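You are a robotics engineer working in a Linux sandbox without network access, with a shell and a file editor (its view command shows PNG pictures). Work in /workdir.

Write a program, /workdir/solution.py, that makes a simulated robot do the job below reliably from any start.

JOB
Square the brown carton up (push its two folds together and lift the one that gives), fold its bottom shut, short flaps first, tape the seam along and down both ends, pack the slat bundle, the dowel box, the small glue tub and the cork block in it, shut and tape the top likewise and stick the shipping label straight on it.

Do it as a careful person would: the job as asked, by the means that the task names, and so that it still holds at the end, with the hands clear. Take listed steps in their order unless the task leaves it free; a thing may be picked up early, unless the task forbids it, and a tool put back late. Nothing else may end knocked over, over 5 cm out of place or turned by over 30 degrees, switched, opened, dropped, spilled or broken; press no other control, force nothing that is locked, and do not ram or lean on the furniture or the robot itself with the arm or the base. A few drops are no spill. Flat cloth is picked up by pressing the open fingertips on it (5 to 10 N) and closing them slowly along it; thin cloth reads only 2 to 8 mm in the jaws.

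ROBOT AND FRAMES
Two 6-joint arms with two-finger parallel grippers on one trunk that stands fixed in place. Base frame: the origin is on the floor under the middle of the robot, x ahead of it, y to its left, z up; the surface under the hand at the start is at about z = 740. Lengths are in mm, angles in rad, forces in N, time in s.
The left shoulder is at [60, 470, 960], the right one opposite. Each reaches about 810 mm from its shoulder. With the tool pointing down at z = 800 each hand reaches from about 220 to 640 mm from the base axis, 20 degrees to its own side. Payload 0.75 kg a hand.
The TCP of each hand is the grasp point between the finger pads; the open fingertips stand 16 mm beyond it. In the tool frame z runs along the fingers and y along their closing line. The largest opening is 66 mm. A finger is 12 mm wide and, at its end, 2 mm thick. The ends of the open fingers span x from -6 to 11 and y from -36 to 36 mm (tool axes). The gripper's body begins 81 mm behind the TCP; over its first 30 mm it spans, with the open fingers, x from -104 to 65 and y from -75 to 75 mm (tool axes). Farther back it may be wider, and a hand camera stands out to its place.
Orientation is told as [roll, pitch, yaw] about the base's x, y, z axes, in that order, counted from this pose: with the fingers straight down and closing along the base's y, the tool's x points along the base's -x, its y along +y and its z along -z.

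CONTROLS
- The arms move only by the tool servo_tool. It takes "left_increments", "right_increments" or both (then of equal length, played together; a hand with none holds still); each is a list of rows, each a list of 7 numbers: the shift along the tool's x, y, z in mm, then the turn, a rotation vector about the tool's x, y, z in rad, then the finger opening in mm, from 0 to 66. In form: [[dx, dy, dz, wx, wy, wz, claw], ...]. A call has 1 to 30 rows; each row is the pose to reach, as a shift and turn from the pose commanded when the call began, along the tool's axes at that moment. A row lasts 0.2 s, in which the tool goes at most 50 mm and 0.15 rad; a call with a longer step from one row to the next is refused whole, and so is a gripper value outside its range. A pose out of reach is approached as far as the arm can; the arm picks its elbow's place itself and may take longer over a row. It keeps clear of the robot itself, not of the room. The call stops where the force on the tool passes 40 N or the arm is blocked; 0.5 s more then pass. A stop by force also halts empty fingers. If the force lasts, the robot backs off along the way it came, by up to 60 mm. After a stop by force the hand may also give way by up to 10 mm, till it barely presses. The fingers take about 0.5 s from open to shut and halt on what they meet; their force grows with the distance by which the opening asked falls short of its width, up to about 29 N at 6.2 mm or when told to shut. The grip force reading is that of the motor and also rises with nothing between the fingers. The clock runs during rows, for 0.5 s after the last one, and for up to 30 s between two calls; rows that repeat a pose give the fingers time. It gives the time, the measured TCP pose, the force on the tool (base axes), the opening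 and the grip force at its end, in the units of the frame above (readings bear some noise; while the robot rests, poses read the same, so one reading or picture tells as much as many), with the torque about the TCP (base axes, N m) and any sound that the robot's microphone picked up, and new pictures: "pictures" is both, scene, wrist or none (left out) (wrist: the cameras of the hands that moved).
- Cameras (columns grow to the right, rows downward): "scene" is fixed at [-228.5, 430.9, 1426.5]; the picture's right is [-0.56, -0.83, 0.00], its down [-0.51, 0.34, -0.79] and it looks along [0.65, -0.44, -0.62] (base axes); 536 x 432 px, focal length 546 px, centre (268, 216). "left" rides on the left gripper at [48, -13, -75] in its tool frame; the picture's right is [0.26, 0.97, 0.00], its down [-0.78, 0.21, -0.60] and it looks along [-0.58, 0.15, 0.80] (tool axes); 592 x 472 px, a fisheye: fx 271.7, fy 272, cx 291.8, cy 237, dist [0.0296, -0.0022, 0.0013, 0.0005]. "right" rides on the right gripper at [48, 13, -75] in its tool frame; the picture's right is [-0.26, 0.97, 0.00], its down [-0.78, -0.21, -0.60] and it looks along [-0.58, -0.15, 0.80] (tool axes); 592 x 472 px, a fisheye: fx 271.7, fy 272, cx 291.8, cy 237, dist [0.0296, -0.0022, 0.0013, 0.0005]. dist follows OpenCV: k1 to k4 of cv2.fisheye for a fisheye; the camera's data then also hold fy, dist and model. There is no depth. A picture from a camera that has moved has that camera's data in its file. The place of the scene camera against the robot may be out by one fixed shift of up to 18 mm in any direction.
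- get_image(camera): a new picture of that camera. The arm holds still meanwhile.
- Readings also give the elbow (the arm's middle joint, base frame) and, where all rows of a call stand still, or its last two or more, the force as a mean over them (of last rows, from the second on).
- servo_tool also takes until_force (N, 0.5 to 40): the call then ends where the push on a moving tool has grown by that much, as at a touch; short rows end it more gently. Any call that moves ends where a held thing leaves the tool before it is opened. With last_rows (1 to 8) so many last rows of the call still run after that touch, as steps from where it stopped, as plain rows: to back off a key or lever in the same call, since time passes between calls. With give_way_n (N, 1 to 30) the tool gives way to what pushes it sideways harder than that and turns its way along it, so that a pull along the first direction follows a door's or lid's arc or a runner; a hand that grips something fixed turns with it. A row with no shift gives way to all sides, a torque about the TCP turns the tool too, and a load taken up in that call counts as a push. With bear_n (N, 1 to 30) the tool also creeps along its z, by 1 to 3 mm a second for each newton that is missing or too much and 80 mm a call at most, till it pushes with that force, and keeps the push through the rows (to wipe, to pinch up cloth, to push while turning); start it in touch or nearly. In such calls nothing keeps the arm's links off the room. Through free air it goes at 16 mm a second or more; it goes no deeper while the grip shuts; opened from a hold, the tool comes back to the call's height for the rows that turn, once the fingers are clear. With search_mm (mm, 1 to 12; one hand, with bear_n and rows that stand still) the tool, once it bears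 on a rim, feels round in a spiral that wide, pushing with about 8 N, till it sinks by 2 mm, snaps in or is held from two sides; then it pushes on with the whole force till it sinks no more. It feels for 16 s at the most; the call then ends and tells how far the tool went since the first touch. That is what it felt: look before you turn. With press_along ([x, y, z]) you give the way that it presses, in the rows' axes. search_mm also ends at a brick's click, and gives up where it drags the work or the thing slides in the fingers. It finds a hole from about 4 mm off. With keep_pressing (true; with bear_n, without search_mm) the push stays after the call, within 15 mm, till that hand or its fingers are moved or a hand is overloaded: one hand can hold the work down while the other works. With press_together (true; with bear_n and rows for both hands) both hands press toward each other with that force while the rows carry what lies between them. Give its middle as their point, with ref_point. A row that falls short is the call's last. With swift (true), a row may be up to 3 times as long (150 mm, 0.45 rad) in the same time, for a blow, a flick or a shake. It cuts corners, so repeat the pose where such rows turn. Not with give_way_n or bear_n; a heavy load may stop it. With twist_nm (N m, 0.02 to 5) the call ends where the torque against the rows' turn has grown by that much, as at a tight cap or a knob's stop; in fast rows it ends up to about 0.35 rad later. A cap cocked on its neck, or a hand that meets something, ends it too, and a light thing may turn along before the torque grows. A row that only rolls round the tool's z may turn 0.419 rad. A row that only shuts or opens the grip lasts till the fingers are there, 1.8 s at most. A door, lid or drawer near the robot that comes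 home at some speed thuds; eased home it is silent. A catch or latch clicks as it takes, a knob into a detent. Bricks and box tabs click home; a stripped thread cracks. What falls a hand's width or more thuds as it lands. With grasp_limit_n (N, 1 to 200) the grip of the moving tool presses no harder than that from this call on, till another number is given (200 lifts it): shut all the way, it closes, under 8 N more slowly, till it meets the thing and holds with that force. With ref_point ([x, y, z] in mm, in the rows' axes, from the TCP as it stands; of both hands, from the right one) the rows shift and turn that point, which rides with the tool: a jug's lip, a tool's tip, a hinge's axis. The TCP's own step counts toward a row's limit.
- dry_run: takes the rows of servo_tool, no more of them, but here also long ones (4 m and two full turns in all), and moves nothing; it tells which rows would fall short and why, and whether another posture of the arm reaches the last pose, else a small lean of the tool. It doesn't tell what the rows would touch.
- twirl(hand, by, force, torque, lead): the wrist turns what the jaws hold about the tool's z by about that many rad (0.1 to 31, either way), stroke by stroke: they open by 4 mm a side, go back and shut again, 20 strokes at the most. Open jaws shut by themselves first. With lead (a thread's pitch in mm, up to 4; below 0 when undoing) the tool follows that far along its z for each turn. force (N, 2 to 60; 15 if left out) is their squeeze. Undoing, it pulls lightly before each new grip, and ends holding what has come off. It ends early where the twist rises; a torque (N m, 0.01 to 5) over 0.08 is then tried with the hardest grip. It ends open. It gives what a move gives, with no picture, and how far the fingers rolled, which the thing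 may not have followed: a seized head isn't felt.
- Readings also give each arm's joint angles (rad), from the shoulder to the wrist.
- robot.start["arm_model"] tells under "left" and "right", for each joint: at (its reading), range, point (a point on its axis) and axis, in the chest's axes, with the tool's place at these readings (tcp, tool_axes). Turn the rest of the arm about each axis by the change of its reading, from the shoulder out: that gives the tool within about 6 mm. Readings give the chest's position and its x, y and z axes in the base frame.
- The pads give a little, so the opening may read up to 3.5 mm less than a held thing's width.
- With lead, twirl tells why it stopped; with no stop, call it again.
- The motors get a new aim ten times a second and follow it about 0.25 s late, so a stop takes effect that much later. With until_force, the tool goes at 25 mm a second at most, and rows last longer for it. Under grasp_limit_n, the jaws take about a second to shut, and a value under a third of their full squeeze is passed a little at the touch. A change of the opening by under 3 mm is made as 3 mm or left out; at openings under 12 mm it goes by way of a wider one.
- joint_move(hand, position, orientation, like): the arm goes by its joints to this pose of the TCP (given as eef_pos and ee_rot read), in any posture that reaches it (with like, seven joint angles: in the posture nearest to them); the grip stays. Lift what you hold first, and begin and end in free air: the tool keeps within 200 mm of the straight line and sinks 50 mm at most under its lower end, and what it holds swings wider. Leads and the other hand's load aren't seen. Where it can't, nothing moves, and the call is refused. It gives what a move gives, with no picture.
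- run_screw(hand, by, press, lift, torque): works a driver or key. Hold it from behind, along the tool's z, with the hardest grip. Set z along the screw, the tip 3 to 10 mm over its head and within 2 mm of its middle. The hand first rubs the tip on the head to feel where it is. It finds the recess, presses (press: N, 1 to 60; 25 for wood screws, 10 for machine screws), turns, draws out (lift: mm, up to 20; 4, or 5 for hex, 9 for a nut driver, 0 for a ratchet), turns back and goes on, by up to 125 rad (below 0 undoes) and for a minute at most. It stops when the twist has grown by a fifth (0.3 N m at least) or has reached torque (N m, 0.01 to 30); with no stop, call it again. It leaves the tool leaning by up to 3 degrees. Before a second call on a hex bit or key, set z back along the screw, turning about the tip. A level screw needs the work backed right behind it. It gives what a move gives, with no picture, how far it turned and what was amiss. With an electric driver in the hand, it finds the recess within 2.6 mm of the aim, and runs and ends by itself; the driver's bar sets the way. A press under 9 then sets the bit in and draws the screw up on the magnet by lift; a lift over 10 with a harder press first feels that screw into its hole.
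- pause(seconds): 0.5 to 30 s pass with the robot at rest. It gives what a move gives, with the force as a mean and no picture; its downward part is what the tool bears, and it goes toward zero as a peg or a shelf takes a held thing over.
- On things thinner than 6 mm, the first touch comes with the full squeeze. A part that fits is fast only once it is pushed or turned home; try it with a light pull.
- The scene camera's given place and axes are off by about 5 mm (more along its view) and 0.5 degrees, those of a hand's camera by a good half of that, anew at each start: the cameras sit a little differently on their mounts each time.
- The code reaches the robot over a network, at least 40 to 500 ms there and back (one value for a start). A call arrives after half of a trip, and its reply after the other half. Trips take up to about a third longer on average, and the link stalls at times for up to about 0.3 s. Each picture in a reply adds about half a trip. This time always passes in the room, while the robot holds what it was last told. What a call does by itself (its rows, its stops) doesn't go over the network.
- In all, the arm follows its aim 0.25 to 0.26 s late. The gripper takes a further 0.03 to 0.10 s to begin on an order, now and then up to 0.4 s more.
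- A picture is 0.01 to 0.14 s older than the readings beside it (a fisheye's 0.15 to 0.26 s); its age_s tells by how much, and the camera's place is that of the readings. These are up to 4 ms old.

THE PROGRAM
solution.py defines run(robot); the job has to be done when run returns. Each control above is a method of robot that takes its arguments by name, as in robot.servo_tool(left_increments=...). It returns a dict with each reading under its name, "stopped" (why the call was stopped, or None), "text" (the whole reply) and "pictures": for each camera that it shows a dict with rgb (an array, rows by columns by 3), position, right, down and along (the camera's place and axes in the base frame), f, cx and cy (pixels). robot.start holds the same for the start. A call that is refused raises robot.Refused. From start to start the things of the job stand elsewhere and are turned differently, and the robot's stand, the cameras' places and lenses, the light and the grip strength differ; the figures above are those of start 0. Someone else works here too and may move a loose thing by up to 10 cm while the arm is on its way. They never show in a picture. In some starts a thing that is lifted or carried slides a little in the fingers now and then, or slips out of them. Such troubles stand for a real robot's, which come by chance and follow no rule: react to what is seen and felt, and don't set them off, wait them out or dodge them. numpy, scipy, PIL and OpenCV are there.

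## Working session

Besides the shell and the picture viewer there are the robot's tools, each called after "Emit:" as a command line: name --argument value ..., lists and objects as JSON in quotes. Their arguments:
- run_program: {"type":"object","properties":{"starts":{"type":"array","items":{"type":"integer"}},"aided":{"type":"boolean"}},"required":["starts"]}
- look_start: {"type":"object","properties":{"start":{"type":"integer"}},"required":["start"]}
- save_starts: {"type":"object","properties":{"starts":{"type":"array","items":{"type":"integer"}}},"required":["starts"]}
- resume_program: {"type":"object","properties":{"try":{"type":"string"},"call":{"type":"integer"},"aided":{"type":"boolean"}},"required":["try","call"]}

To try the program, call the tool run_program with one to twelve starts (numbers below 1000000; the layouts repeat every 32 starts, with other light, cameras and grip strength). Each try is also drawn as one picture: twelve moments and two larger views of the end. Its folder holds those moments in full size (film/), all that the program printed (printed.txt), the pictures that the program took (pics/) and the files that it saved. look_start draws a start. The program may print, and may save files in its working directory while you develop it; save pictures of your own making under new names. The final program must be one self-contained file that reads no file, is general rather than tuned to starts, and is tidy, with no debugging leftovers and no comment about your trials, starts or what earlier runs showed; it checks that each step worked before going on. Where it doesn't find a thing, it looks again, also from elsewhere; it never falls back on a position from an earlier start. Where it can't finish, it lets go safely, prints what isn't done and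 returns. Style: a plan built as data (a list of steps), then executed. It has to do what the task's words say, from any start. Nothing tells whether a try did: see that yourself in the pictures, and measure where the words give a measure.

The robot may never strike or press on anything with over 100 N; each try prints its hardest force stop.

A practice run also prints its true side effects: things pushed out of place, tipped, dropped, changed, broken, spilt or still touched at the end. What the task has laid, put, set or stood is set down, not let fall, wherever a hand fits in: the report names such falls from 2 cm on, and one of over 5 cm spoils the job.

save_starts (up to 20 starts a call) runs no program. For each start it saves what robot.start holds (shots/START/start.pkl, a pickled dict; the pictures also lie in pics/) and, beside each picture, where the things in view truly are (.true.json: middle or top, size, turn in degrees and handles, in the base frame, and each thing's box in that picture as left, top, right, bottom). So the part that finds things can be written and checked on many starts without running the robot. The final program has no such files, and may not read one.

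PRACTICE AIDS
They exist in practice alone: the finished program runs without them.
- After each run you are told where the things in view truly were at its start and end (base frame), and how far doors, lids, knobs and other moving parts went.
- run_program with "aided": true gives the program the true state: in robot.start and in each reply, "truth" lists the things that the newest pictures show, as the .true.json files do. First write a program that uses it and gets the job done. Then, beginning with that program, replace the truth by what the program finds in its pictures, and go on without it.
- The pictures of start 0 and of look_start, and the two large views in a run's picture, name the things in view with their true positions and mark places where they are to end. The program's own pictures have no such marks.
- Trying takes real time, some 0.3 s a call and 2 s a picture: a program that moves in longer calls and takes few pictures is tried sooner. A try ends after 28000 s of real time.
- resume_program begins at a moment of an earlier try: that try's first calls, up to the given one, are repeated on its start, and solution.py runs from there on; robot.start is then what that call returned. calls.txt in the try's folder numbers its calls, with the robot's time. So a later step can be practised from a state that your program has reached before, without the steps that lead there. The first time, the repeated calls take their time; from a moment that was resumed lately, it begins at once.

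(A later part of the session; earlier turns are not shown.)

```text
truly, at the end (base frame, mm): brown carton middle [375.0, -140.0, 787.0], turned 144.0 degrees; shipping label middle [396.0, -98.0, 835.0], turned -126.0 degrees; brown carton right top flap middle [359.0, -32.0, 829.0], turned to 89.9 degrees (shut 90.0, open 0.0); brown carton right wall middle [328.0, -10.0, 787.0], turned to 88.1 degrees (shut 90.0, open 0.0); brown carton front top flap middle [398.0, -109.0, 833.0], turned to 90.2 degrees (shut 90.0, open 0.0); brown carton back top flap middle [439.0, -43.0, 833.0], turned to 90.1 degrees (shut 90.0, open 0.0); brown carton back wall middle [461.0, -12.0, 787.0], turned to 91.9 degrees (shut 90.0, open 0.0); brown carton back bottom flap middle [439.0, -43.0, 742.0], turned to 90.0 degrees (shut 90.0, open 0.0); red tape gun middle [560.0, -270.0, 769.0], turned 2.0 degrees
truly, parts that move: brown carton back bottom flap turns from 90 (shut) to 0 (open) degrees: 0 at the start, -7.4 to 90.3 on the way, 90 at the end; brown carton back wall turns from 90 (shut) to 0 (open) degrees: 178 at the start, 45 to 178 on the way, 91.9 at the end; brown carton front bottom flap turns from 90 (shut) to 0 (open) degrees: 0 at the start, -1.5 to 90.3 on the way, 90 at the end; brown carton left bottom flap turns from 90 (shut) to 0 (open) degrees: 0 at the start, 0 to 95.3 on the way, 89.7 at the end; brown carton left wall turns from 90 (shut) to 0 (open) degrees: 2 at the start, 2 to 135 on the way, 88.1 at the end; brown carton back top flap turns from 90 (shut) to 0 (open) degrees: 0 at the start, -5.2 to 90.3 on the way, 90.1 at the end; brown carton front top flap turns from 90 (shut) to 0 (open) degrees: 0 at the start, -0.6 to 90.3 on the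 way, 90.2 at the end; brown carton left top flap turns from 90 (shut) to 0 (open) degrees: 0 at the start, 0 to 99.5 on the way, 89.9 at the end

start 117: the program ran to its end; ended at 1568 s after 761 calls; force stops 0; side effects: none; picture: runs/095_start117/film.png
truly, at the start (base frame, mm): brown carton middle [463.0, 4.0, 742.0], turned -82.0 degrees; slat bundle middle [421.0, 221.0, 755.0], turned 102.0 degrees; brown carton inside top [424.0, -1.0, 818.0], turned -82.0 degrees; dowel box middle [624.0, 302.0, 757.0], turned 89.0 degrees; small glue tub middle [493.0, 389.0, 757.0], turned 67.0 degrees; cork block middle [533.0, 256.0, 754.0], turned -87.0 degrees; shipping label middle [631.0, -584.0, 815.0], turned -91.0 degrees; brown carton back bottom flap middle [401.0, -156.0, 751.0], turned to 0.0 degrees (shut 90.0, open 0.0); brown carton right bottom flap middle [410.0, -190.0, 744.0], turned to -0.0 degrees (shut 90.0, open 0.0); brown carton front bottom flap middle [380.0, -7.0, 742.0], turned to 0.0 degrees (shut 90.0, open 0.0); brown carton left bottom flap middle [379.0, 28.0, 748.0], turned to 0.0 degrees (shut 90.0, open 0.0); brown carton back wall middle [484.0, -144.0, 751.0], turned to 178.0 degrees (shut 90.0, open 0.0); brown carton right wall middle [489.0, -179.0, 744.0], turned to 2.0 degrees (shut 90.0, open 0.0); brown carton left wall middle [459.0, 39.0, 748.0], turned to 2.0 degrees (shut 90.0, open 0.0); brown carton left top flap middle [538.0, 50.0, 748.0], turned to 0.0 degrees (shut 90.0, open 0.0); brown carton back top flap middle [567.0, -132.0, 751.0], turned to 0.0 degrees (shut 90.0, open 0.0)
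truly, at the end (base frame, mm): brown carton middle [386.0, -144.0, 787.0], turned 142.0 degrees; shipping label middle [411.0, -106.0, 835.0], turned -128.0 degrees; red tape gun middle [564.0, -366.0, 769.0], turned 24.0 degrees; brown carton front top flap middle [409.0, -114.0, 833.0], turned to 89.9 degrees (shut 90.0, open 0.0); brown carton left top flap middle [488.0, -127.0, 829.0], turned to 89.7 degrees (shut 90.0, open 0.0); brown carton left wall middle [519.0, -149.0, 787.0], turned to 87.5 degrees (shut 90.0, open 0.0); label feeder middle [657.0, -584.0, 777.0], turned -91.0 degrees; brown carton back top flap middle [452.0, -49.0, 833.0], turned to 89.9 degrees (shut 90.0, open 0.0)
truly, parts that move: brown carton back bottom flap turns from 90 (shut) to 0 (open) degrees: 0 at the start, -5.6 to 90.3 on the way, 90 at the end; brown carton right bottom flap turns from 90 (shut) to 0 (open) degrees: -0 at the start, -0 to 90.6 on the way, 89.7 at the end; brown carton front bottom flap turns from 90 (shut) to 0 (open) degrees: 0 at the start, -1.5 to 90.3 on the way, 90 at the end; brown carton left bottom flap turns from 90 (shut) to 0 (open) degrees: 0 at the start, 0 to 96.4 on the way, 89.7 at the end; brown carton back wall turns from 90 (shut) to 0 (open) degrees: 178 at the start, 45 to 178 on the way, 92.5 at the end; brown carton right wall turns from 90 (shut) to 0 (open) degrees: 2 at the start, 2 to 89.3 on the way, 87.5 at the end; brown carton left wall turns from 90 (shut) to 0 (open) degrees: 2 at the start, 2 to 135 on the way, 87.5 at the end; brown carton left top flap turns from 90 (shut) to 0 (open) degrees: 0 at the start, 0 to 98 on the way, 89.7 at the end

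start 126: the program ran to its end; ended at 1144 s after 574 calls; force stops 0; side effects: none; picture: runs/095_start126/film.png
truly, at the start (base frame, mm): brown carton middle [436.0, 163.0, 742.0], turned -66.0 degrees; slat bundle middle [508.0, 407.0, 755.0], turned -158.0 degrees; brown carton inside top [400.0, 147.0, 818.0], turned -66.0 degrees; dowel box middle [536.0, 547.0, 757.0], turned 15.0 degrees; small glue tub middle [696.0, 169.0, 757.0], turned -161.0 degrees; cork block middle [649.0, 368.0, 754.0], turned -150.0 degrees; shipping label middle [481.0, -422.0, 815.0], turned -86.0 degrees; brown carton back bottom flap middle [421.0, -8.0, 751.0], turned to 0.0 degrees (shut 90.0, open 0.0); brown carton front bottom flap middle [359.0, 129.0, 742.0], turned to 0.0 degrees (shut 90.0, open 0.0); brown carton left bottom flap middle [349.0, 162.0, 748.0], turned to 0.0 degrees (shut 90.0, open 0.0); brown carton left wall middle [422.0, 195.0, 748.0], turned to 2.0 degrees (shut 90.0, open 0.0); brown carton back wall middle [497.0, 26.0, 751.0], turned to 178.0 degrees (shut 90.0, open 0.0); brown carton left top flap middle [495.0, 228.0, 748.0], turned to 0.0 degrees (shut 90.0, open 0.0); brown carton front top flap middle [512.0, 197.0, 742.0], turned to 0.0 degrees (shut 90.0, open 0.0); brown carton back top flap middle [574.0, 60.0, 751.0], turned to 0.0 degrees (shut 90.0, open 0.0)
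truly, at the end (base frame, mm): brown carton middle [368.0, -126.0, 861.0], turned -25.0 degrees; slat bundle middle [508.0, 407.0, 755.0], turned -158.0 degrees; brown carton inside top [400.0, -56.0, 901.0], turned -25.0 degrees; dowel box middle [536.0, 547.0, 757.0], turned 15.0 degrees; small glue tub middle [696.0, 169.0, 757.0], turned -161.0 degrees; cork block middle [649.0, 368.0, 754.0], turned -150.0 degrees; shipping label middle [481.0, -422.0, 815.0], turned -86.0 degrees; brown carton right bottom flap middle [464.0, -88.0, 903.0], turned to 89.7 degrees (shut 90.0, open 0.0); brown carton right wall middle [499.0, -103.0, 861.0], turned to 92.0 degrees (shut 90.0, open 0.0); brown carton left bottom flap middle [332.0, -23.0, 903.0], turned to 89.7 degrees (shut 90.0, open 0.0); brown carton front bottom flap middle [384.0, -91.0, 907.0], turned to 90.0 degrees (shut 90.0, open 0.0); brown carton left wall middle [297.0, -8.0, 861.0], turned to 92.0 degrees (shut 90.0, open 0.0); brown carton back bottom flap middle [412.0, -19.0, 907.0], turned to 90.0 degrees (shut 90.0, open 0.0); red tape gun middle [519.0, -276.0, 769.0], turned -1.0 degrees; brown carton right top flap middle [499.0, -103.0, 782.0], turned to 0.0 degrees (shut 90.0, open 0.0); brown carton back wall middle [428.0, 15.0, 861.0], turned to 88.0 degrees (shut 90.0, open 0.0)
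truly, parts that move: brown carton back bottom flap turns from 90 (shut) to 0 (open) degrees: 0 at the start, -5.5 to 90.3 on the way, 90 at the end; brown carton front bottom flap turns from 90 (shut) to 0 (open) degrees: 0 at the start, -1.5 to 90.3 on the way, 90 at the end; brown carton left bottom flap turns from 90 (shut) to 0 (open) degrees: 0 at the start, 0 to 96.9 on the way, 89.7 at the end; brown carton left wall turns from 90 (shut) to 0 (open) degrees: 2 at the start, 2 to 135 on the way, 92 at the end; brown carton back wall turns from 90 (shut) to 0 (open) degrees: 178 at the start, 45 to 178 on the way, 88 at the end; brown carton left top flap turns from 90 (shut) to 0 (open) degrees: 0 at the start, 0 to 0 on the way, 0 at the end; brown carton front top flap turns from 90 (shut) to 0 (open) degrees: 0 at the start, 0 to 7.5 on the way, 0.5 at the end; brown carton back top flap turns from 90 (shut) to 0 (open) degrees: 0 at the start, -1 to 3.4 on the way, 2.1 at the end

start 96: the program ran to its end; ended at 1054 s after 563 calls; force stops 0; side effects: none; picture: runs/095_start96/film.png
truly, at the start (base frame, mm): brown carton middle [425.0, 41.0, 742.0], turned -72.0 degrees; slat bundle middle [485.0, 257.0, 755.0], turned 96.0 degrees; brown carton inside top [388.0, 29.0, 818.0], turned -72.0 degrees; dowel box middle [342.0, 241.0, 757.0], turned 29.0 degrees; small glue tub middle [594.0, 127.0, 757.0], turned -51.0 degrees; cork block middle [408.0, 394.0, 754.0], turned -35.0 degrees; shipping label middle [438.0, -535.0, 815.0], turned -85.0 degrees; brown carton left top flap middle [490.0, 99.0, 748.0], turned to 0.0 degrees (shut 90.0, open 0.0); brown carton left wall middle [414.0, 75.0, 748.0], turned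 to 2.0 degrees (shut 90.0, open 0.0); brown carton back bottom flap middle [392.0, -127.0, 751.0], turned to 0.0 degrees (shut 90.0, open 0.0); brown carton front bottom flap middle [346.0, 15.0, 742.0], turned to 0.0 degrees (shut 90.0, open 0.0); brown carton front top flap middle [505.0, 67.0, 742.0], turned to 0.0 degrees (shut 90.0, open 0.0); brown carton left bottom flap middle [339.0, 50.0, 748.0], turned to 0.0 degrees (shut 90.0, open 0.0); brown carton right bottom flap middle [407.0, -160.0, 744.0], turned to -0.0 degrees (shut 90.0, open 0.0); brown carton back wall middle [472.0, -101.0, 751.0], turned to 178.0 degrees (shut 90.0, open 0.0); brown carton right wall middle [483.0, -135.0, 744.0], turned to 2.0 degrees (shut 90.0, open 0.0)
truly, at the end (base frame, mm): brown carton middle [352.0, -40.0, 787.0], turned 154.0 degrees; slat bundle middle [341.0, 47.0, 795.0], turned 64.0 degrees; shipping label middle [438.0, -535.0, 815.0], turned -85.0 degrees; brown carton right top flap middle [282.0, 79.0, 867.0], turned to -1.4 degrees (shut 90.0, open 0.0); brown carton back top flap middle [416.0, 100.0, 871.0], turned to 0.1 degrees (shut 90.0, open 0.0); label feeder middle [464.0, -533.0, 777.0], turned -85.0 degrees; red tape gun middle [490.0, -385.0, 769.0], turned -2.0 degrees; brown carton right wall middle [283.0, 79.0, 787.0], turned to 88.6 degrees (shut 90.0, open 0.0)
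truly, parts that move: brown carton left top flap turns from 90 (shut) to 0 (open) degrees: 0 at the start, 0 to 0 on the way, 0 at the end; brown carton left wall turns from 90 (shut) to 0 (open) degrees: 2 at the start, 2 to 135 on the way, 88.6 at the end; brown carton back bottom flap turns from 90 (shut) to 0 (open) degrees: 0 at the start, -6.8 to 90.3 on the way, 90 at the end; brown carton front bottom flap turns from 90 (shut) to 0 (open) degrees: 0 at the start, -1.5 to 90.3 on the way, 90 at the end; brown carton front top flap turns from 90 (shut) to 0 (open) degrees: 0 at the start, -0.5 to 7.6 on the way, 0.2 at the end; brown carton left bottom flap turns from 90 (shut) to 0 (open) degrees: 0 at the start, 0 to 91.5 on the way, 89.7 at the end; brown carton right bottom flap turns from 90 (shut) to 0 (open) degrees: -0 at the start, -0 to 97.3 on the way, 89.7 at the end; brown carton back wall turns from 90 (shut) to 0 (open) degrees: 178 at the start, 45 to 178 on the way, 91.4 at the end

start 97: the program ran to its end; ended at 1633 s after 864 calls; force stops 0; side effects: none; picture: runs/095_start97/film.png
truly, at the start (base frame, mm): brown carton middle [426.0, 124.0, 742.0], turned -58.0 degrees; slat bundle middle [515.0, 337.0, 755.0], turned -40.0 degrees; brown carton inside top [392.0, 103.0, 818.0], turned -58.0 degrees; dowel box middle [382.0, 453.0, 757.0], turned 111.0 degrees; small glue tub middle [750.0, 412.0, 757.0], turned 111.0 degrees; cork block middle [675.0, 230.0, 754.0], turned 29.0 degrees; shipping label middle [642.0, -399.0, 815.0], turned -91.0 degrees; brown carton front bottom flap middle [355.0, 79.0, 742.0], turned to 0.0 degrees (shut 90.0, open 0.0); brown carton left bottom flap middle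 [339.0, 111.0, 748.0], turned to 0.0 degrees (shut 90.0, open 0.0); brown carton back bottom flap middle [435.0, -48.0, 751.0], turned to 0.0 degrees (shut 90.0, open 0.0); brown carton left wall middle [407.0, 154.0, 748.0], turned to 2.0 degrees (shut 90.0, open 0.0); brown carton back wall middle [506.0, -3.0, 751.0], turned to 178.0 degrees (shut 90.0, open 0.0); brown carton left top flap middle [475.0, 196.0, 748.0], turned to 0.0 degrees (shut 90.0, open 0.0); brown carton front top flap middle [497.0, 169.0, 742.0], turned to 0.0 degrees (shut 90.0, open 0.0); red tape gun middle [483.0, -215.0, 769.0], turned 15.0 degrees; brown carton back top flap middle [577.0, 42.0, 751.0], turned to 0.0 degrees (shut 90.0, open 0.0)
truly, at the end (base frame, mm): brown carton middle [436.0, -24.0, 787.0], turned 147.0 degrees; brown carton inside top [477.0, 40.0, 748.0], turned 147.0 degrees; shipping label middle [458.0, 12.0, 835.0], turned 59.0 degrees; red tape gun middle [486.0, -217.0, 769.0], turned 12.0 degrees; label feeder middle [668.0, -399.0, 777.0], turned -91.0 degrees; brown carton right top flap middle [413.0, 83.0, 829.0], turned to 89.8 degrees (shut 90.0, open 0.0); brown carton right wall middle [380.0, 102.0, 787.0], turned to 87.4 degrees (shut 90.0, open 0.0); brown carton back top flap middle [492.0, 76.0, 833.0], turned to 90.1 degrees (shut 90.0, open 0.0); brown carton back wall middle [513.0, 108.0, 787.0], turned to 92.6 degrees (shut 90.0, open 0.0)
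truly, parts that move: brown carton front bottom flap turns from 90 (shut) to 0 (open) degrees: 0 at the start, -1.5 to 90.3 on the way, 90 at the end; brown carton left bottom flap turns from 90 (shut) to 0 (open) degrees: 0 at the start, 0 to 93.5 on the way, 89.7 at the end; brown carton back bottom flap turns from 90 (shut) to 0 (open) degrees: 0 at the start, -6.3 to 90.3 on the way, 90 at the end; brown carton left wall turns from 90 (shut) to 0 (open) degrees: 2 at the start, 2 to 135 on the way, 87.4 at the end; brown carton back wall turns from 90 (shut) to 0 (open) degrees: 178 at the start, 45 to 178 on the way, 92.6 at the end; brown carton left top flap turns from 90 (shut) to 0 (open) degrees: 0 at the start, -0.2 to 97.1 on the way, 89.8 at the end; brown carton front top flap turns from 90 (shut) to 0 (open) degrees: 0 at the start, -0.1 to 90.3 on the way, 90.1 at the end; brown carton back top flap turns from 90 (shut) to 0 (open) degrees: 0 at the start, -1.6 to 90.3 on the way, 90.1 at the end

start 98: the program ran to its end; ended at 1522 s after 770 calls; force stops 0; side effects: none; picture: runs/095_start98/film.png
truly, at the start (base frame, mm): brown carton middle [406.0, 92.0, 742.0], turned -104.0 degrees; slat bundle middle [395.0, 321.0, 755.0], turned -42.0 degrees; brown carton inside top [367.0, 101.0, 818.0], turned -104.0 degrees; dowel box middle [339.0, 501.0, 757.0], turned 130.0 degrees; small glue tub middle [599.0, 429.0, 757.0], turned 166.0 degrees; cork block middle [546.0, 237.0, 754.0], turned 172.0 degrees; shipping label middle [396.0, -437.0, 815.0], turned -116.0 degrees; brown carton back bottom flap middle [289.0, -34.0, 751.0], turned to 0.0 degrees (shut 90.0, open 0.0); brown carton right bottom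 flap middle [284.0, -69.0, 744.0], turned to -0.0 degrees (shut 90.0, open 0.0); brown carton back wall middle [370.0, -54.0, 751.0], turned to 178.0 degrees (shut 90.0, open 0.0); brown carton right wall middle [362.0, -88.0, 744.0], turned to 2.0 degrees (shut 90.0, open 0.0); brown carton front bottom flap middle [324.0, 112.0, 742.0], turned to 0.0 degrees (shut 90.0, open 0.0); brown carton left bottom flap middle [336.0, 145.0, 748.0], turned to 0.0 degrees (shut 90.0, open 0.0); brown carton back top flap middle [452.0, -74.0, 751.0], turned to 0.0 degrees (shut 90.0, open 0.0); brown carton right top flap middle [439.0, -107.0, 744.0], turned to -0.0 degrees (shut 90.0, open 0.0); brown carton left wall middle [414.0, 126.0, 748.0], turned to 2.0 degrees (shut 90.0, open 0.0)
truly, at the end (base frame, mm): brown carton middle [431.0, -28.0, 787.0], turned 147.0 degrees; brown carton inside top [473.0, 36.0, 748.0], turned 147.0 degrees; shipping label middle [451.0, 13.0, 835.0], turned 55.0 degrees; label feeder middle [419.0, -448.0, 777.0], turned -116.0 degrees; red tape gun middle [523.0, -217.0, 769.0], turned 11.0 degrees; brown carton right top flap middle [410.0, 80.0, 829.0], turned to 89.8 degrees (shut 90.0, open 0.0); brown carton right wall middle [377.0, 100.0, 787.0], turned to 87.4 degrees (shut 90.0, open 0.0); brown carton back top flap middle [489.0, 72.0, 833.0], turned to 90.1 degrees (shut 90.0, open 0.0); brown carton back wall middle [510.0, 104.0, 787.0], turned to 92.6 degrees (shut 90.0, open 0.0)
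truly, parts that move: brown carton back bottom flap turns from 90 (shut) to 0 (open) degrees: 0 at the start, -6 to 90.3 on the way, 90 at the end; brown carton right bottom flap turns from 90 (shut) to 0 (open) degrees: -0 at the start, -0 to 97.2 on the way, 89.7 at the end; brown carton back wall turns from 90 (shut) to 0 (open) degrees: 178 at the start, 45 to 178 on the way, 92.6 at the end; brown carton right wall turns from 90 (shut) to 0 (open) degrees: 2 at the start, 2 to 135 on the way, 87.4 at the end; brown carton front bottom flap turns from 90 (shut) to 0 (open) degrees: 0 at the start, -1.5 to 90.3 on the way, 90 at the end; brown carton left bottom flap turns from 90 (shut) to 0 (open) degrees: 0 at the start, 0 to 93.8 on the way, 89.7 at the end; brown carton back top flap turns from 90 (shut) to 0 (open) degrees: 0 at the start, -2 to 90.3 on the way, 90.1 at the end; brown carton right top flap turns from 90 (shut) to 0 (open) degrees: -0 at the start, -0 to 102.3 on the way, 89.8 at the end

start 99: the program ran to its end; ended at 1705 s after 767 calls; force stops 0; side effects: none; picture: runs/095_start99/film.png
truly, at the start (base frame, mm): brown carton middle [429.0, 84.0, 742.0], turned -116.0 degrees; slat bundle middle [366.0, 324.0, 755.0], turned -133.0 degrees; brown carton inside top [393.0, 101.0, 818.0], turned -116.0 degrees; dowel box middle [344.0, 459.0, 757.0], turned -177.0 degrees; small glue tub middle [578.0, 335.0, 757.0], turned 95.0 degrees; cork block middle [446.0, 533.0, 754.0], turned 179.0 degrees; shipping label middle [393.0, -426.0, 815.0], turned -65.0 degrees; brown carton back wall middle [363.0, -51.0, 751.0], turned to 178.0 degrees (shut 90.0, open 0.0); brown carton back bottom flap middle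 [288.0, -15.0, 751.0], turned to 0.0 degrees (shut 90.0, open 0.0); brown carton back top flap middle [439.0, -88.0, 751.0], turned to 0.0 degrees (shut 90.0, open 0.0); brown carton front bottom flap middle [353.0, 120.0, 742.0], turned to 0.0 degrees (shut 90.0, open 0.0); brown carton left wall middle [444.0, 115.0, 748.0], turned to 2.0 degrees (shut 90.0, open 0.0); brown carton front top flap middle [504.0, 47.0, 742.0], turned to 0.0 degrees (shut 90.0, open 0.0); brown carton left bottom flap middle [372.0, 150.0, 748.0], turned to 0.0 degrees (shut 90.0, open 0.0); brown carton left top flap middle [516.0, 81.0, 748.0], turned to 0.0 degrees (shut 90.0, open 0.0); red tape gun middle [460.0, -231.0, 769.0], turned -1.0 degrees
truly, at the end (base frame, mm): brown carton middle [427.0, -22.0, 787.0], turned 147.0 degrees; brown carton inside top [469.0, 42.0, 748.0], turned 147.0 degrees; shipping label middle [444.0, 13.0, 835.0], turned -123.0 degrees; label feeder middle [416.0, -415.0, 777.0], turned -65.0 degrees; red tape gun middle [460.0, -231.0, 769.0], turned 1.0 degrees; brown carton right top flap middle [405.0, 85.0, 829.0], turned to 89.8 degrees (shut 90.0, open 0.0); brown carton right wall middle [372.0, 105.0, 787.0], turned to 87.4 degrees (shut 90.0, open 0.0); brown carton back top flap middle [484.0, 78.0, 833.0], turned to 90.1 degrees (shut 90.0, open 0.0); brown carton back wall middle [505.0, 110.0, 787.0], turned to 92.6 degrees (shut 90.0, open 0.0)
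truly, parts that move: brown carton back wall turns from 90 (shut) to 0 (open) degrees: 178 at the start, 45 to 178 on the way, 92.6 at the end; brown carton back bottom flap turns from 90 (shut) to 0 (open) degrees: 0 at the start, -5.2 to 90.3 on the way, 90 at the end; brown carton back top flap turns from 90 (shut) to 0 (open) degrees: 0 at the start, -3.5 to 90.3 on the way, 90.1 at the end; brown carton front bottom flap turns from 90 (shut) to 0 (open) degrees: 0 at the start, -1.5 to 90.3 on the way, 90 at the end; brown carton left wall turns from 90 (shut) to 0 (open) degrees: 2 at the start, 2 to 135 on the way, 87.4 at the end; brown carton front top flap turns from 90 (shut) to 0 (open) degrees: 0 at the start, -0.2 to 90.3 on the way, 90.1 at the end; brown carton left bottom flap turns from 90 (shut) to 0 (open) degrees: 0 at the start, 0 to 93.3 on the way, 89.7 at the end; brown carton left top flap turns from 90 (shut) to 0 (open) degrees: 0 at the start, 0 to 97.7 on the way, 89.8 at the end

start 100: the program ran to its end; ended at 1532 s after 762 calls; force stops 0; side effects: none; picture: runs/095_start100/film.png
truly, at the start (base frame, mm): slat bundle middle [486.0, 263.0, 755.0], turned -8.0 degrees; brown carton inside top [375.0, 93.0, 818.0], turned -94.0 degrees; dowel box middle [466.0, 383.0, 757.0], turned -78.0 degrees; small glue tub middle [589.0, 445.0, 757.0], turned 171.0 degrees; cork block middle [710.0, 354.0, 754.0], turned -101.0 degrees; shipping label middle [478.0, -455.0, 815.0], turned -86.0 degrees; brown carton back bottom flap middle [321.0, -54.0, 751.0], turned to 0.0 degrees (shut 90.0, open 0.0); brown carton right bottom flap middle [322.0, -89.0, 744.0], turned to -0.0 degrees (shut 90.0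, open 0.0); brown carton back wall middle [404.0, -60.0, 751.0], turned to 178.0 degrees (shut 90.0, open 0.0); brown carton front bottom flap middle [331.0, 96.0, 742.0], turned to 0.0 degrees (shut 90.0, open 0.0); brown carton left bottom flap middle [338.0, 131.0, 748.0], turned to 0.0 degrees (shut 90.0, open 0.0); brown carton right wall middle [402.0, -95.0, 744.0], turned to 2.0 degrees (shut 90.0, open 0.0); brown carton left wall middle [417.0, 125.0, 748.0], turned to 2.0 degrees (shut 90.0, open 0.0); brown carton back top flap middle [488.0, -66.0, 751.0], turned to 0.0 degrees (shut 90.0, open 0.0); brown carton front top flap middle [499.0, 84.0, 742.0], turned to 0.0 degrees (shut 90.0, open 0.0); brown carton left top flap middle [497.0, 119.0, 748.0], turned to 0.0 degrees (shut 90.0, open 0.0)
truly, at the end (base frame, mm): brown carton middle [360.0, -125.0, 787.0], turned 144.0 degrees; shipping label middle [385.0, -90.0, 835.0], turned -127.0 degrees; label feeder middle [504.0, -453.0, 777.0], turned -86.0 degrees; red tape gun middle [493.0, -300.0, 769.0], turned 5.0 degrees; brown carton front top flap middle [382.0, -94.0, 833.0], turned to 89.9 degrees (shut 90.0, open 0.0); brown carton left top flap middle [461.0, -106.0, 829.0], turned to 89.7 degrees (shut 90.0, open 0.0); brown carton left wall middle [493.0, -127.0, 787.0], turned to 87.4 degrees (shut 90.0, open 0.0); brown carton back top flap middle [422.0, -28.0, 833.0], turned to 89.9 degrees (shut 90.0, open 0.0)
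truly, parts that move: brown carton back bottom flap turns from 90 (shut) to 0 (open) degrees: 0 at the start, -6 to 90.3 on the way, 90 at the end; brown carton right bottom flap turns from 90 (shut) to 0 (open) degrees: -0 at the start, -0 to 95.7 on the way, 89.7 at the end; brown carton back wall turns from 90 (shut) to 0 (open) degrees: 178 at the start, 45 to 178 on the way, 92.6 at the end; brown carton front bottom flap turns from 90 (shut) to 0 (open) degrees: 0 at the start, -1.5 to 90.3 on the way, 90 at the end; brown carton left bottom flap turns from 90 (shut) to 0 (open) degrees: 0 at the start, 0 to 96.5 on the way, 89.7 at the end; brown carton right wall turns from 90 (shut) to 0 (open) degrees: 2 at the start, 2 to 89.1 on the way, 87.4 at the end; brown carton left wall turns from 90 (shut) to 0 (open) degrees: 2 at the start, 2 to 135 on the way, 87.4 at the end; brown carton back top flap turns from 90 (shut) to 0 (open) degrees: 0 at the start, -3 to 90.3 on the way, 89.9 at the end

start 103: the program ran to its end; ended at 600 s after 232 calls; force stops 0; side effects: none; picture: runs/095_start103/film.png
truly, at the start (base frame, mm): slat bundle middle [392.0, 342.0, 755.0], turned 162.0 degrees; dowel box middle [538.0, 524.0, 757.0], turned -123.0 degrees; small glue tub middle [534.0, 377.0, 757.0], turned -156.0 degrees; cork block middle [679.0, 153.0, 754.0], turned -161.0 degrees; shipping label middle [543.0, -395.0, 815.0], turned -90.0 degrees; brown carton back bottom flap middle [399.0, -25.0, 751.0], turned to 0.0 degrees (shut 90.0, open 0.0); brown carton right bottom flap middle [403.0, -60.0, 744.0], turned to -0.0 degrees (shut 90.0, open 0.0); brown carton back wall middle [483.0, -25.0, 751.0], turned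 to 178.0 degrees (shut 90.0, open 0.0); brown carton right wall middle [483.0, -60.0, 744.0], turned to 2.0 degrees (shut 90.0, open 0.0); brown carton front bottom flap middle [399.0, 125.0, 742.0], turned to 0.0 degrees (shut 90.0, open 0.0); brown carton left bottom flap middle [403.0, 160.0, 748.0], turned to 0.0 degrees (shut 90.0, open 0.0); brown carton back top flap middle [567.0, -25.0, 751.0], turned to 0.0 degrees (shut 90.0, open 0.0); brown carton left wall middle [483.0, 160.0, 748.0], turned to 2.0 degrees (shut 90.0, open 0.0); red tape gun middle [512.0, -241.0, 769.0], turned 10.0 degrees; brown carton front top flap middle [567.0, 125.0, 742.0], turned to 0.0 degrees (shut 90.0, open 0.0); brown carton left top flap middle [563.0, 160.0, 748.0], turned to 0.0 degrees (shut 90.0, open 0.0)
truly, at the end (base frame, mm): brown carton middle [342.0, -115.0, 861.0], turned -26.0 degrees; slat bundle middle [392.0, 342.0, 755.0], turned 162.0 degrees; brown carton inside top [375.0, -46.0, 901.0], turned -26.0 degrees; dowel box middle [538.0, 524.0, 757.0], turned -123.0 degrees; small glue tub middle [534.0, 377.0, 757.0], turned -156.0 degrees; cork block middle [679.0, 153.0, 754.0], turned -161.0 degrees; shipping label middle [543.0, -395.0, 815.0], turned -90.0 degrees; brown carton left bottom flap middle [309.0, -14.0, 905.0], turned to 87.1 degrees (shut 90.0, open 0.0); brown carton back bottom flap middle [396.0, -4.0, 931.0], turned to 52.0 degrees (shut 90.0, open 0.0); brown carton front bottom flap middle [355.0, -88.0, 931.0], turned to 51.8 degrees (shut 90.0, open 0.0); brown carton left wall middle [275.0, 3.0, 861.0], turned to 89.8 degrees (shut 90.0, open 0.0); brown carton right bottom flap middle [442.0, -79.0, 905.0], turned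 to 87.2 degrees (shut 90.0, open 0.0); brown carton back wall middle [410.0, 23.0, 861.0], turned to 90.2 degrees (shut 90.0, open 0.0); brown carton left top flap middle [275.0, 3.0, 782.0], turned to -0.0 degrees (shut 90.0, open 0.0); brown carton right wall middle [476.0, -95.0, 861.0], turned to 89.8 degrees (shut 90.0, open 0.0); brown carton front top flap middle [342.0, -115.0, 778.0], turned to 0.5 degrees (shut 90.0, open 0.0)
truly, parts that move: brown carton back bottom flap turns from 90 (shut) to 0 (open) degrees: 0 at the start, -7.2 to 90.3 on the way, 52 at the end; brown carton right bottom flap turns from 90 (shut) to 0 (open) degrees: -0 at the start, -0 to 99.2 on the way, 87.2 at the end; brown carton back wall turns from 90 (shut) to 0 (open) degrees: 178 at the start, 45 to 178 on the way, 90.2 at the end; brown carton right wall turns from 90 (shut) to 0 (open) degrees: 2 at the start, 2 to 89.8 on the way, 89.8 at the end; brown carton front bottom flap turns from 90 (shut) to 0 (open) degrees: 0 at the start, -1.5 to 90.3 on the way, 51.8 at the end; brown carton left bottom flap turns from 90 (shut) to 0 (open) degrees: 0 at the start, 0 to 92.9 on the way, 87.1 at the end; brown carton back top flap turns from 90 (shut) to 0 (open) degrees: 0 at the start, -2.9 to 2.3 on the way, 2.3 at the end; brown carton left wall turns from 90 (shut) to 0 (open) degrees: 2 at the start, 2 to 135 on the way, 89.8 at the end
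```

```bash
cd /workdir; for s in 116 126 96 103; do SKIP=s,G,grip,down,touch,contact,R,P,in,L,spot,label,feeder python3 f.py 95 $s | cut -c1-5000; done
```

```text
==095_start116
<survey 46>; ! 89 row 6 right hand: the held thing left the tool; <make_room 121>; ! 136 row 8 left hand: the force on the tool passed its limit at 43 N the readings are from after the stop; stop #136 l 402 152 755 err 13.6 -3.9 0.9 0.6 2.9 -3 F 4 -2 4 w 0.0 18.4; stop #136 r 332 -193 767 err 33.6 -6.5 -5.6 -0.7 0.7 -0.6 F 6 3 -3 w 65.7 0.1; Trying to square the carton up: row 8 left hand: the force on the tool passed its limit at 43 N the readings are from after the stop; the commanded pose is now the measured one.; <start_afresh 158>; <square_up 191>; <keep_room 194>; <stand_up 218>; <fold_short_flaps 234>; <fold_front_flap 260>; <fold_back_flap 271>; ! 287 row 5 right hand: the held thing left the tool; <tape_seam 372>; <put_back 385>; tape 43 45 76 74 78 77 76 75 75 87 92; <check_tape 394>; <keep_room 397>; <park 399>; <turn_over 419>; <park 422>; pick -0.5 l0; pick -0.5 l0; <slat 456>; <dowel 498>; <tub 531>; ! 547 row 2 left hand: the force on the tool passed its limit at 41 N the readings are from after the stop; stop #547 l 595 199 793 err 10.5 -4.6 26.3 -1.5 -2.6 1 F -2 1 4 w 65.7 0.1; stop #547 r 375 -420 1027 err 2.3 2.8 7.7 0.4 -1.4 -0.2 F -0 -0 -0 w 31.9 0.1; Trying to pack the cork block: row 2 left hand: the force on the tool passed its limit at 41 N the readings are from after the stop; the commanded pose is now the measured one.; <start_afresh 570>; C#589 192 0.56 385 33 792 y-27 c94 0 -2 0 2 TRUE 387 32 787 y-27 c92 0 0 0 0 90 90 90 90 a0; <cork 604>; <slide_to_work 625>; <fold_short_flaps 641>; <tuck_front_flap 656>; ! 672 stopped left hand: the held thing left the tool; <fold_front_flap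 685>; <fold_back_flap 697>; REFUSED 716 servo_tool row 1 steps farther than a row can; nothing moved 0; Trying to shut and tape the top: row 1 steps farther than a row can; nothing moved.; <start_afresh 735>; <put_back 748>; <fold_front_flap 760>; <fold_back_flap 772>; REFUSED 797 servo_tool row 1 steps farther 0; Trying to shut and tape the top: row 1 steps farther than a row can; nothing moved.; NOT DONE shut and tape the top

==095_start126
<survey 46>; <make_room 73>; <swivel 97>; <square_up 127>; <keep_room 130>; <stand_up 150>; <fold_short_flaps 166>; ! 188 row 11 left hand: the held thing left the tool; <fold_front_flap 196>; C#201 133 0.57 405 -72 863 y-31 c88 15 90 90 90 TRUE 403 -72 861 y-31 c88 16 90 90 90 -1 0 7 0 a0; <fold_back_flap 207>; C#279 88 0.51 389 -56 863 y-26 c87 90 90 90 90 TRUE 388 -56 861 y-26 c88 52 88 61 89 0 0 1 0 a0; C#283 102 0.53 388 -55 863 y-26 c88 90 90 89 90 TRUE 388 -56 861 y-26 c88 52 88 61 89 0 0 1 0 a0; C#288 140 0.67 390 -53 863 y-26 c87 88 90 91 90 TRUE 390 -53 861 y-26 c88 88 90 62 90 3 0 1 0 a0; C#301 153 0.67 390 -53 863 y-26 c87 90 90 90 90 TRUE 390 -53 861 y-26 c88 90 90 63 90 3 0 1 0 a0; C#314 144 0.64 390 -53 863 y-26 c87 90 90 90 90 TRUE 390 -53 861 y-26 c88 90 90 61 90 3 0 1 0 a1; C#328 168 0.60 389 -52 863 y-27 c88 89 90 90 90 TRUE 390 -53 861 y-26 c88 90 90 53 90 3 0 1 0 a0; C#337 184 0.61 390 -52 863 y-27 c88 89 90 90 90 TRUE 391 -53 861 y-26 c89 90 90 53 90 3 0 1 0 a0; C#346 191 0.64 394 -53 863 y-27 c93 89 90 91 90 TRUE 395 -55 861 y-26 c92 90 90 53 90 3 0 1 0 a0; Trying to shut and tape the bottom: the tape is not cut.; <start_afresh 373>; <put_back 385>; C#392 236 0.64 395 -55 865 y-26 c91 55 89 53 87 TRUE 394 -54 861 y-26 c92 53 89 53 89 2 0 1 0 a1; <fold_front_flap 397>; <fold_back_flap 408>; C#426 208 0.73 394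 -56 865 y-26 c91 92 90 89 90 TRUE 394 -55 862 y-26 c92 90 90 90 90 2 0 1 0 a1; <tape_seam 526>; <put_back 539>; C#553 424 0.70 395 -54 865 y-25 c92 90 90 89 90 TRUE 396 -53 861 y-25 c92 90 90 90 90 2 0 0 0 a0; tape 41 33 76 74 75 2 0 1 0 1 0; tape 41 41 81 79 78 1 0 2 0 1 2; C#567 386 0.68 395 -54 865 y-25 c92 91 90 89 90 TRUE 396 -53 861 y-25 c92 90 90 90 90 2 0 0 0 a0; tape 42 38 58 44 70 2 0 2 0 0 2; Trying to shut and tape the bottom: the tape does not cover the whole seam.; NOT DONE shut and tape the bottom

==095_start96
<survey 46>; C#55 79 0.42 451 -28 747 y-72 c2 1 0 0 0 e1.3; <swivel 69>; slide 170; C#88 41 0.41 388 -17 761 y-92 c12 0 1 0 0 e1.1; <square_up 99>; <keep_room 102>; <stand_up 124>; <fold_short_flaps 139>; <fold_front_flap 165>; C#170 246 0.62 388 -69 862 y-33 c89 16 90 90 91 TRUE 389 -69 861 y-33 c89 16 90 90 90 -4 0 8 0 a0; <fold_back_flap 176>; <tape_seam 249>; <put_back 263>; tape 47 53 74 74 75 76 74 71 64 82 81; <check_tape 275>; <keep_room 278>; <park 280>; <turn_over 300>; <park 303>; pick -0.5 l0; pick -0.9 l0; Trying to pack the slat bundle: the slat is not in the carton.; <start_afresh 378>; <slat 410>; ! 428 row 7 left hand: the held thing left the tool; <dowel 458>; <tub 494>; Trying to pack the cork block: the cork is not to be seen.; <start_afresh 535>; Trying to pack the cork block: the cork is not to be seen.; NOT DONE pack the cork block

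==095_start103
found gun 0.7 feeder 1.1 slat 0.8 dowel 0.0 tub 598.1 cork 0.4; <survey 46>; pick -1.4 r2; <make_room 76>; C#84 94 0.42 484 51 745 y-90 c3 0 0 0 1 e1.5; <square_up 106>; <keep_room 109>; <stand_up 129>; <fold_short_flaps 144>; ! 152 row 5 left hand: the held thing left the tool; <fold_front_flap 170>; <fold_back_flap 181>; pick -2.7 r4; right -9, -99, -5, -99, -2, -99, -1; ease 18, 12, 12; dist 48, 22, -1; ball -1 2 539 -331 826 12 -15 64 -93.; hands 205, 217, 221; Trying to shut and tape the bottom: the hands cannot get there.; <start_afresh 203>; <fold_front_flap 213>; <fold_back_flap 224>; pick -2.5 r4; right -9, -99, -6, -99, -1, -99, -1; ease 18, 12, 12; dist 66, 22, -1; ball 0 2 539 -331 826 12 -15 64 -93.; hands 223, 233, 236; Trying to shut and tape the bottom: the hands cannot get there.; NOT DONE shut and tape the bottom
```

```bash
cd /workdir; A=1 SKIP=s python3 f.py 95 103 | cut -c1-2500; A=1 SKIP=s,C python3 f.py 95 96 | sed 's/.*<turn_over/<turn_over/' | cut -c1-4000; ls runs/095_start103 runs/095_start103/pics | head -50
```

```text
==095_start103
F leaflet 0.47 F carton 0.6 F gun 0.71 F feeder 0.48 F slat 0.71 F dowel 0.65 F tub 0.36 F cork 0.69 edge 296.0; rise -2.2; found gun 0.7 feeder 1.1 slat 0.8 dowel 0.0 tub 598.1 cork 0.4; <survey 46>; spot gun -9.5 655., -240., 15; L#48 gun 60 0.64 515 -241 769 y11 e 1 -1 0 y1; pick 7.1 r0; L#55 gun 118 0.77 515 -240 768 y11 e 0 0 -1 y1; gr gun 21.6 33.2 1.2 -0.4 1.4; pick -1.4 r2; G#67 gun 96 0.77 d 1 1 -2 r 0 0.7 0.4 w21.6 true 0 1 1; down -1 0 1 | 1 2 2; L#74 gun 111 0.77 656 -242 768 y12 e 0 0 -1 y1; <make_room 76>; slide 130; pick 12.6 l0 r0; C#84 94 0.42 484 51 745 y-90 c3 0 0 0 1 e1.5; touch -0.6 0.2; contact -0.1 19.3; C#95 110 0.46 484 61 759 y-91 c12 0 0 -1 1 e1.0; R 95 3 -3 4; -4 0 5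; 482 8 821 y-90 c95 0 0 0 0; C#106 146 0.50 482 -17 818 y-89 c85 0 0 0 0 e1.4; <square_up 106>; L#109 slat 92 0.66 392 343 755 y-17 e -1 1 0 y1; L#109 dowel 23 0.57 536 527 759 y-121 e -2 2 2 y2; L#109 tub -9 0.11 534 -272 757 y-163 e -1 -650 0 y-0; L#109 cork 9 0.42 679 153 754 y-159 e -2 -2 0 y2; <keep_room 109>; pick 19.4 l8; C#116 243 0.56 482 -17 818 y-89 c85 1 0 -1 0 e1.4; C#122 414 0.67 404 -67 899 y-33 c84 -1 1 0 0 e1.2; C#129 480 0.68 404 -72 861 y-33 c84 -2 2 1 -1 e1.4; <stand_up 129>; pick 5.6 l0 r3; C#138 421 0.65 404 -71 861 y-33 c84 -2 0 0 -1 e1.0; C#144 342 0.69 405 -69 861 y-35 c88 -2 99 -1 56 e1.2; <fold_short_flaps 144>; pick 16.5 l0; C#149 357 0.68 406 -70 861 y-35 c88 -2 99 -1 55 e1.0; ! 152 row 5 left hand: the held thing left the tool; C#158 186 0.63 403 -67 861 y-33 c88 32 85 -3 90 e0.9; pick 19.3 r1; C#164 183 0.68 402 -66 861 y-33 c88 33 85 -3 91 e1.3; C#169 136 0.62 402 -67 862 y-33 c89 34 89 89 91 e0.7; <fold_front_flap 170>; pick 14.5 l0; C#175 263 0.64 399 -69 861 y-33 c88 17 90 91 91 e1.5; C#181 238 0.70 399 -69 862 y-33 c88 91 90 90 90 e0.4; <fold_back_flap 181>; L#183 gun 76 0.78 656 -242 768 y11; pick -2.7 r4; right -9, -99, -5, -99, -2, -99, -1; ease 18, 12, 12; dist 48, 22, -1; ball -1 2 539 -331 826 12 -15 64 -93.; hands 205, 217, 221; Trying to shut and tape the bottom: the hands cannot get there.; pick 20.0 l0; pick 20.0 r0; C#200 1595 0.67 385 -56 861 y-32 c89 54 89 53 88 e0.9; L#203 feeder 79 0.50 545 -395 814 y-90 e -1 0 -1 y0; L#203 gun 160 0.77 656 -242 767 y12; L#203 cork 80 0.72 681 155 753 y-161 e 1 0 -1 y0; L#203 tub -108 0.00 522 -274 757 y-163 e -13 -652 0 y-0; L#203 slat 61 0.61 392 341 755 y-17 e 0 -1 0 y0; L#203 dowel 25 0.64 538 524 757 y-121 e 0 -1 0 y2; <start_afresh 203>; pick 20.0 r0; C#208 328 0.70 385 -56 86

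==095_start96
<turn_over 300>; <park 303>; L#305 slat 36 0.53 487 260 754 y-84 e 1 -1 -1 y0; L#307 slat 39 0.48 387 409 752 y-34 e -98 148 -3 y50; pick 6.9 l3; L#312 slat 19 0.42 389 408 753 y-37 e -97 147 -2 y47; gr slat 45.6 23.3 -2.2 -1 0.1; pick -0.5 l0; pick -0.9 l0; G#327 slat -93 0.00 d 2 -2 -2 r 0.5 7.7 -1.3 w45.4 true -116 62 -298; down 0 0 0 | -1 1 0; P slat True -5 251 -35 yaw 121 tilt 0; in slat 0.00 0.00 0.00* 0.00 0.00* 0.00* 0.00; pick 20.0 l0; in slat 0.00 0.00* 0.00* 0.00 0.00* 0.00* 0.00; pick 19.9 r2; in slat 0.00 0.00* 0.00 0.00 0.00* 0.00 0.00; L#357 slat 45 0.59 487 261 755 y-84 e 1 0 0 y-0; Trying to pack the slat bundle: the slat is not in the carton.; pick 20.0 l0; pick 20.0 r0; L#378 cork -12 0.00 409 398 754 y-34 e 58 320 -7 y81; L#378 gun 125 0.83 493 -382 769 y-2; L#378 tub 40 0.77 595 129 757 y-172 e -1 0 0 y0; L#378 feeder 22 0.44 441 -533 815 y-84 e -1 1 0 y0; L#378 dowel 11 0.58 343 242 757 y-151 e 0 0 0 y-0; L#378 slat 55 0.63 487 261 755 y-84 e 1 0 0 y-0; <start_afresh 378>; L#381 slat 50 0.63 487 261 754 y-84 e 1 0 -1 y-0; L#383 slat 44 0.59 487 261 754 y-84 e 1 0 -1 y-0; pick 10.0 l0; L#387 slat 29 0.63 487 260 754 y-84 e 1 -1 -1 y-0; gr slat 45.4 22.8 -0.8 -1.6 -1.7; pick -0.1 l0; pick -0.4 l0; G#402 slat 17 0.53 d -1 0 4 r 0.5 0.5 0.3 w45.4 true -1 0 3; down -1 0 -4 | 3 -4 17; P slat True -45 2 0 yaw 90 tilt 0; in slat 0.68 0.41 0.00* 0.00 0.62 0.00* 0.00; <slat 410>; L#412 dowel 0 0.00 343 242 757 y-151 e 0 0 0 y-0; pick 20.0 l0; L#417 dowel 45 0.80 344 241 755 y-151 e 1 -1 -2 y0; L#419 dowel 41 0.75 344 241 755 y-151 e 1 -1 -2 y0; pick 10.0 l0; L#422 dowel 31 0.80 343 241 755 y-151 e 0 -1 -2 y-1; gr dowel 50.9 8.6 2.2 -1 -0.8; ! 428 row 7 left hand: the held thing left the tool; L#433 dowel 35 0.81 340 238 756 y-151 e 0 -1 -1 y0;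 pick 10.0 l0; L#436 dowel 34 0.81 340 238 756 y-151 e -1 -1 -1 y0; gr dowel 50.9 9.0 -0.3 -0.3 -0.4; pick 3.3 l0; pick 3.1 l0; G#450 dowel 40 0.67 d 0 0 -3 r -0.6 -4.1 -0.7 w50.9 true -1 -1 -3; down -1 -1 3 | 0 1 2; P dowel True 44 -27 -25 yaw 89 tilt 0; in dowel 0.64 0.73 0.58 0.24* 0.44 0.41 0.19; <dowel 458>; L#460 tub 19 0.65 594 128 757 y-172 e -1 -1 0 y0; L#462 tub 19 0.65 594 128 757 y-172 e -1 -2 0 y0; pick 9.9 l3; L#468 tub 36 0.72 595 128 756 y-173 e 0 -1 -1 y0; gr tub 51.8 9.1 -2.6 3.5 -4.9; pick 4.8 l0; pick 4.8 l0; G#485 tub 24 0.62 d 2 1 4 r 1.4 5.1 -0.1 w51.8 true 2 0 7; down 1 3 -5 | -2 -8 11; P tub True -48 -45 26 yaw -60 tilt 19; in tub 0.18 0.28* 0.44; <tub 494>; L#496 cork -13 0.00 409 398 754 y-34 e 56 318 -7 y81; pick 20.0 l0; L#501 cork -150 0.00 409 398 754 y-34 e 56 318 -7 y81; pick 20.0 l0; L#505 cork -7 0.24 355 -39 754 y-29; pick 20.0 l0; L#509 cork -7 0.24 307 -16 754 y-29; pick 20.0 l0; L#513 cork -5 0.24 206 -533 754 y-2; Trying to pack the cork block: the cork is not to be seen.; pick 20.0 l0; pick 20.0 r0; L#535 feeder 26 0.46 441 -533 815 y-84 e -1 1 0 y0; L#535 gun 122 0.82 493 -382 769 y-2; L#535 cork -9 0.00 409 398 754 y-34 e 56 318 -7 y81; <start_afresh 535>; L#538 cork -29 0.00 409 398 754 y-34 e 56 318 -7 y81; pick 20.0 l0; L#543 cork -150 0.00 409 398 754 y-34 e 56 318 -7 y81; pick 20.0 l0; L#548 cork -5 0.27 368 -45 754 y-29; pick 20.0 l0; L#552 cork -5 0.26 367 -45 754 y-29; pick 20.0 l0; L#556 cork -5 0.26 366 -44 754 y-29; Trying to pack the cork block: the cork is not to be seen.; NOT DONE pack the cork block
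runs/095_start103:
calls.txt
ck_186.4_371.pkl
ck_284.6_486.pkl
ck_348.0_366.pkl
ck_390.9_451.pkl
ck_452.3_345.pkl
ck_472.2_334.pkl
ck_519.5_312.pkl
ck_556.8_329.pkl
ck_577.2_322.pkl
ck_89.5_371.pkl
film
film.png
log.pkl
out.txt
pics
printed.txt
solution.py

runs/095_start103/pics:
000_left.json
000_left.png
000_right.json
000_right.png
000_scene.json
000_scene.png
005_left.json
005_left.png
006_right.json
006_right.png
010_left.json
010_left.png
011_right.json
011_right.png
015_left.json
015_left.png
016_right.json
016_right.png
019_left.json
019_left.png
020_right.json
020_right.png
022_left.json
022_left.png
023_right.json
023_right.png
028_left.json
028_left.png
029_right.json
```

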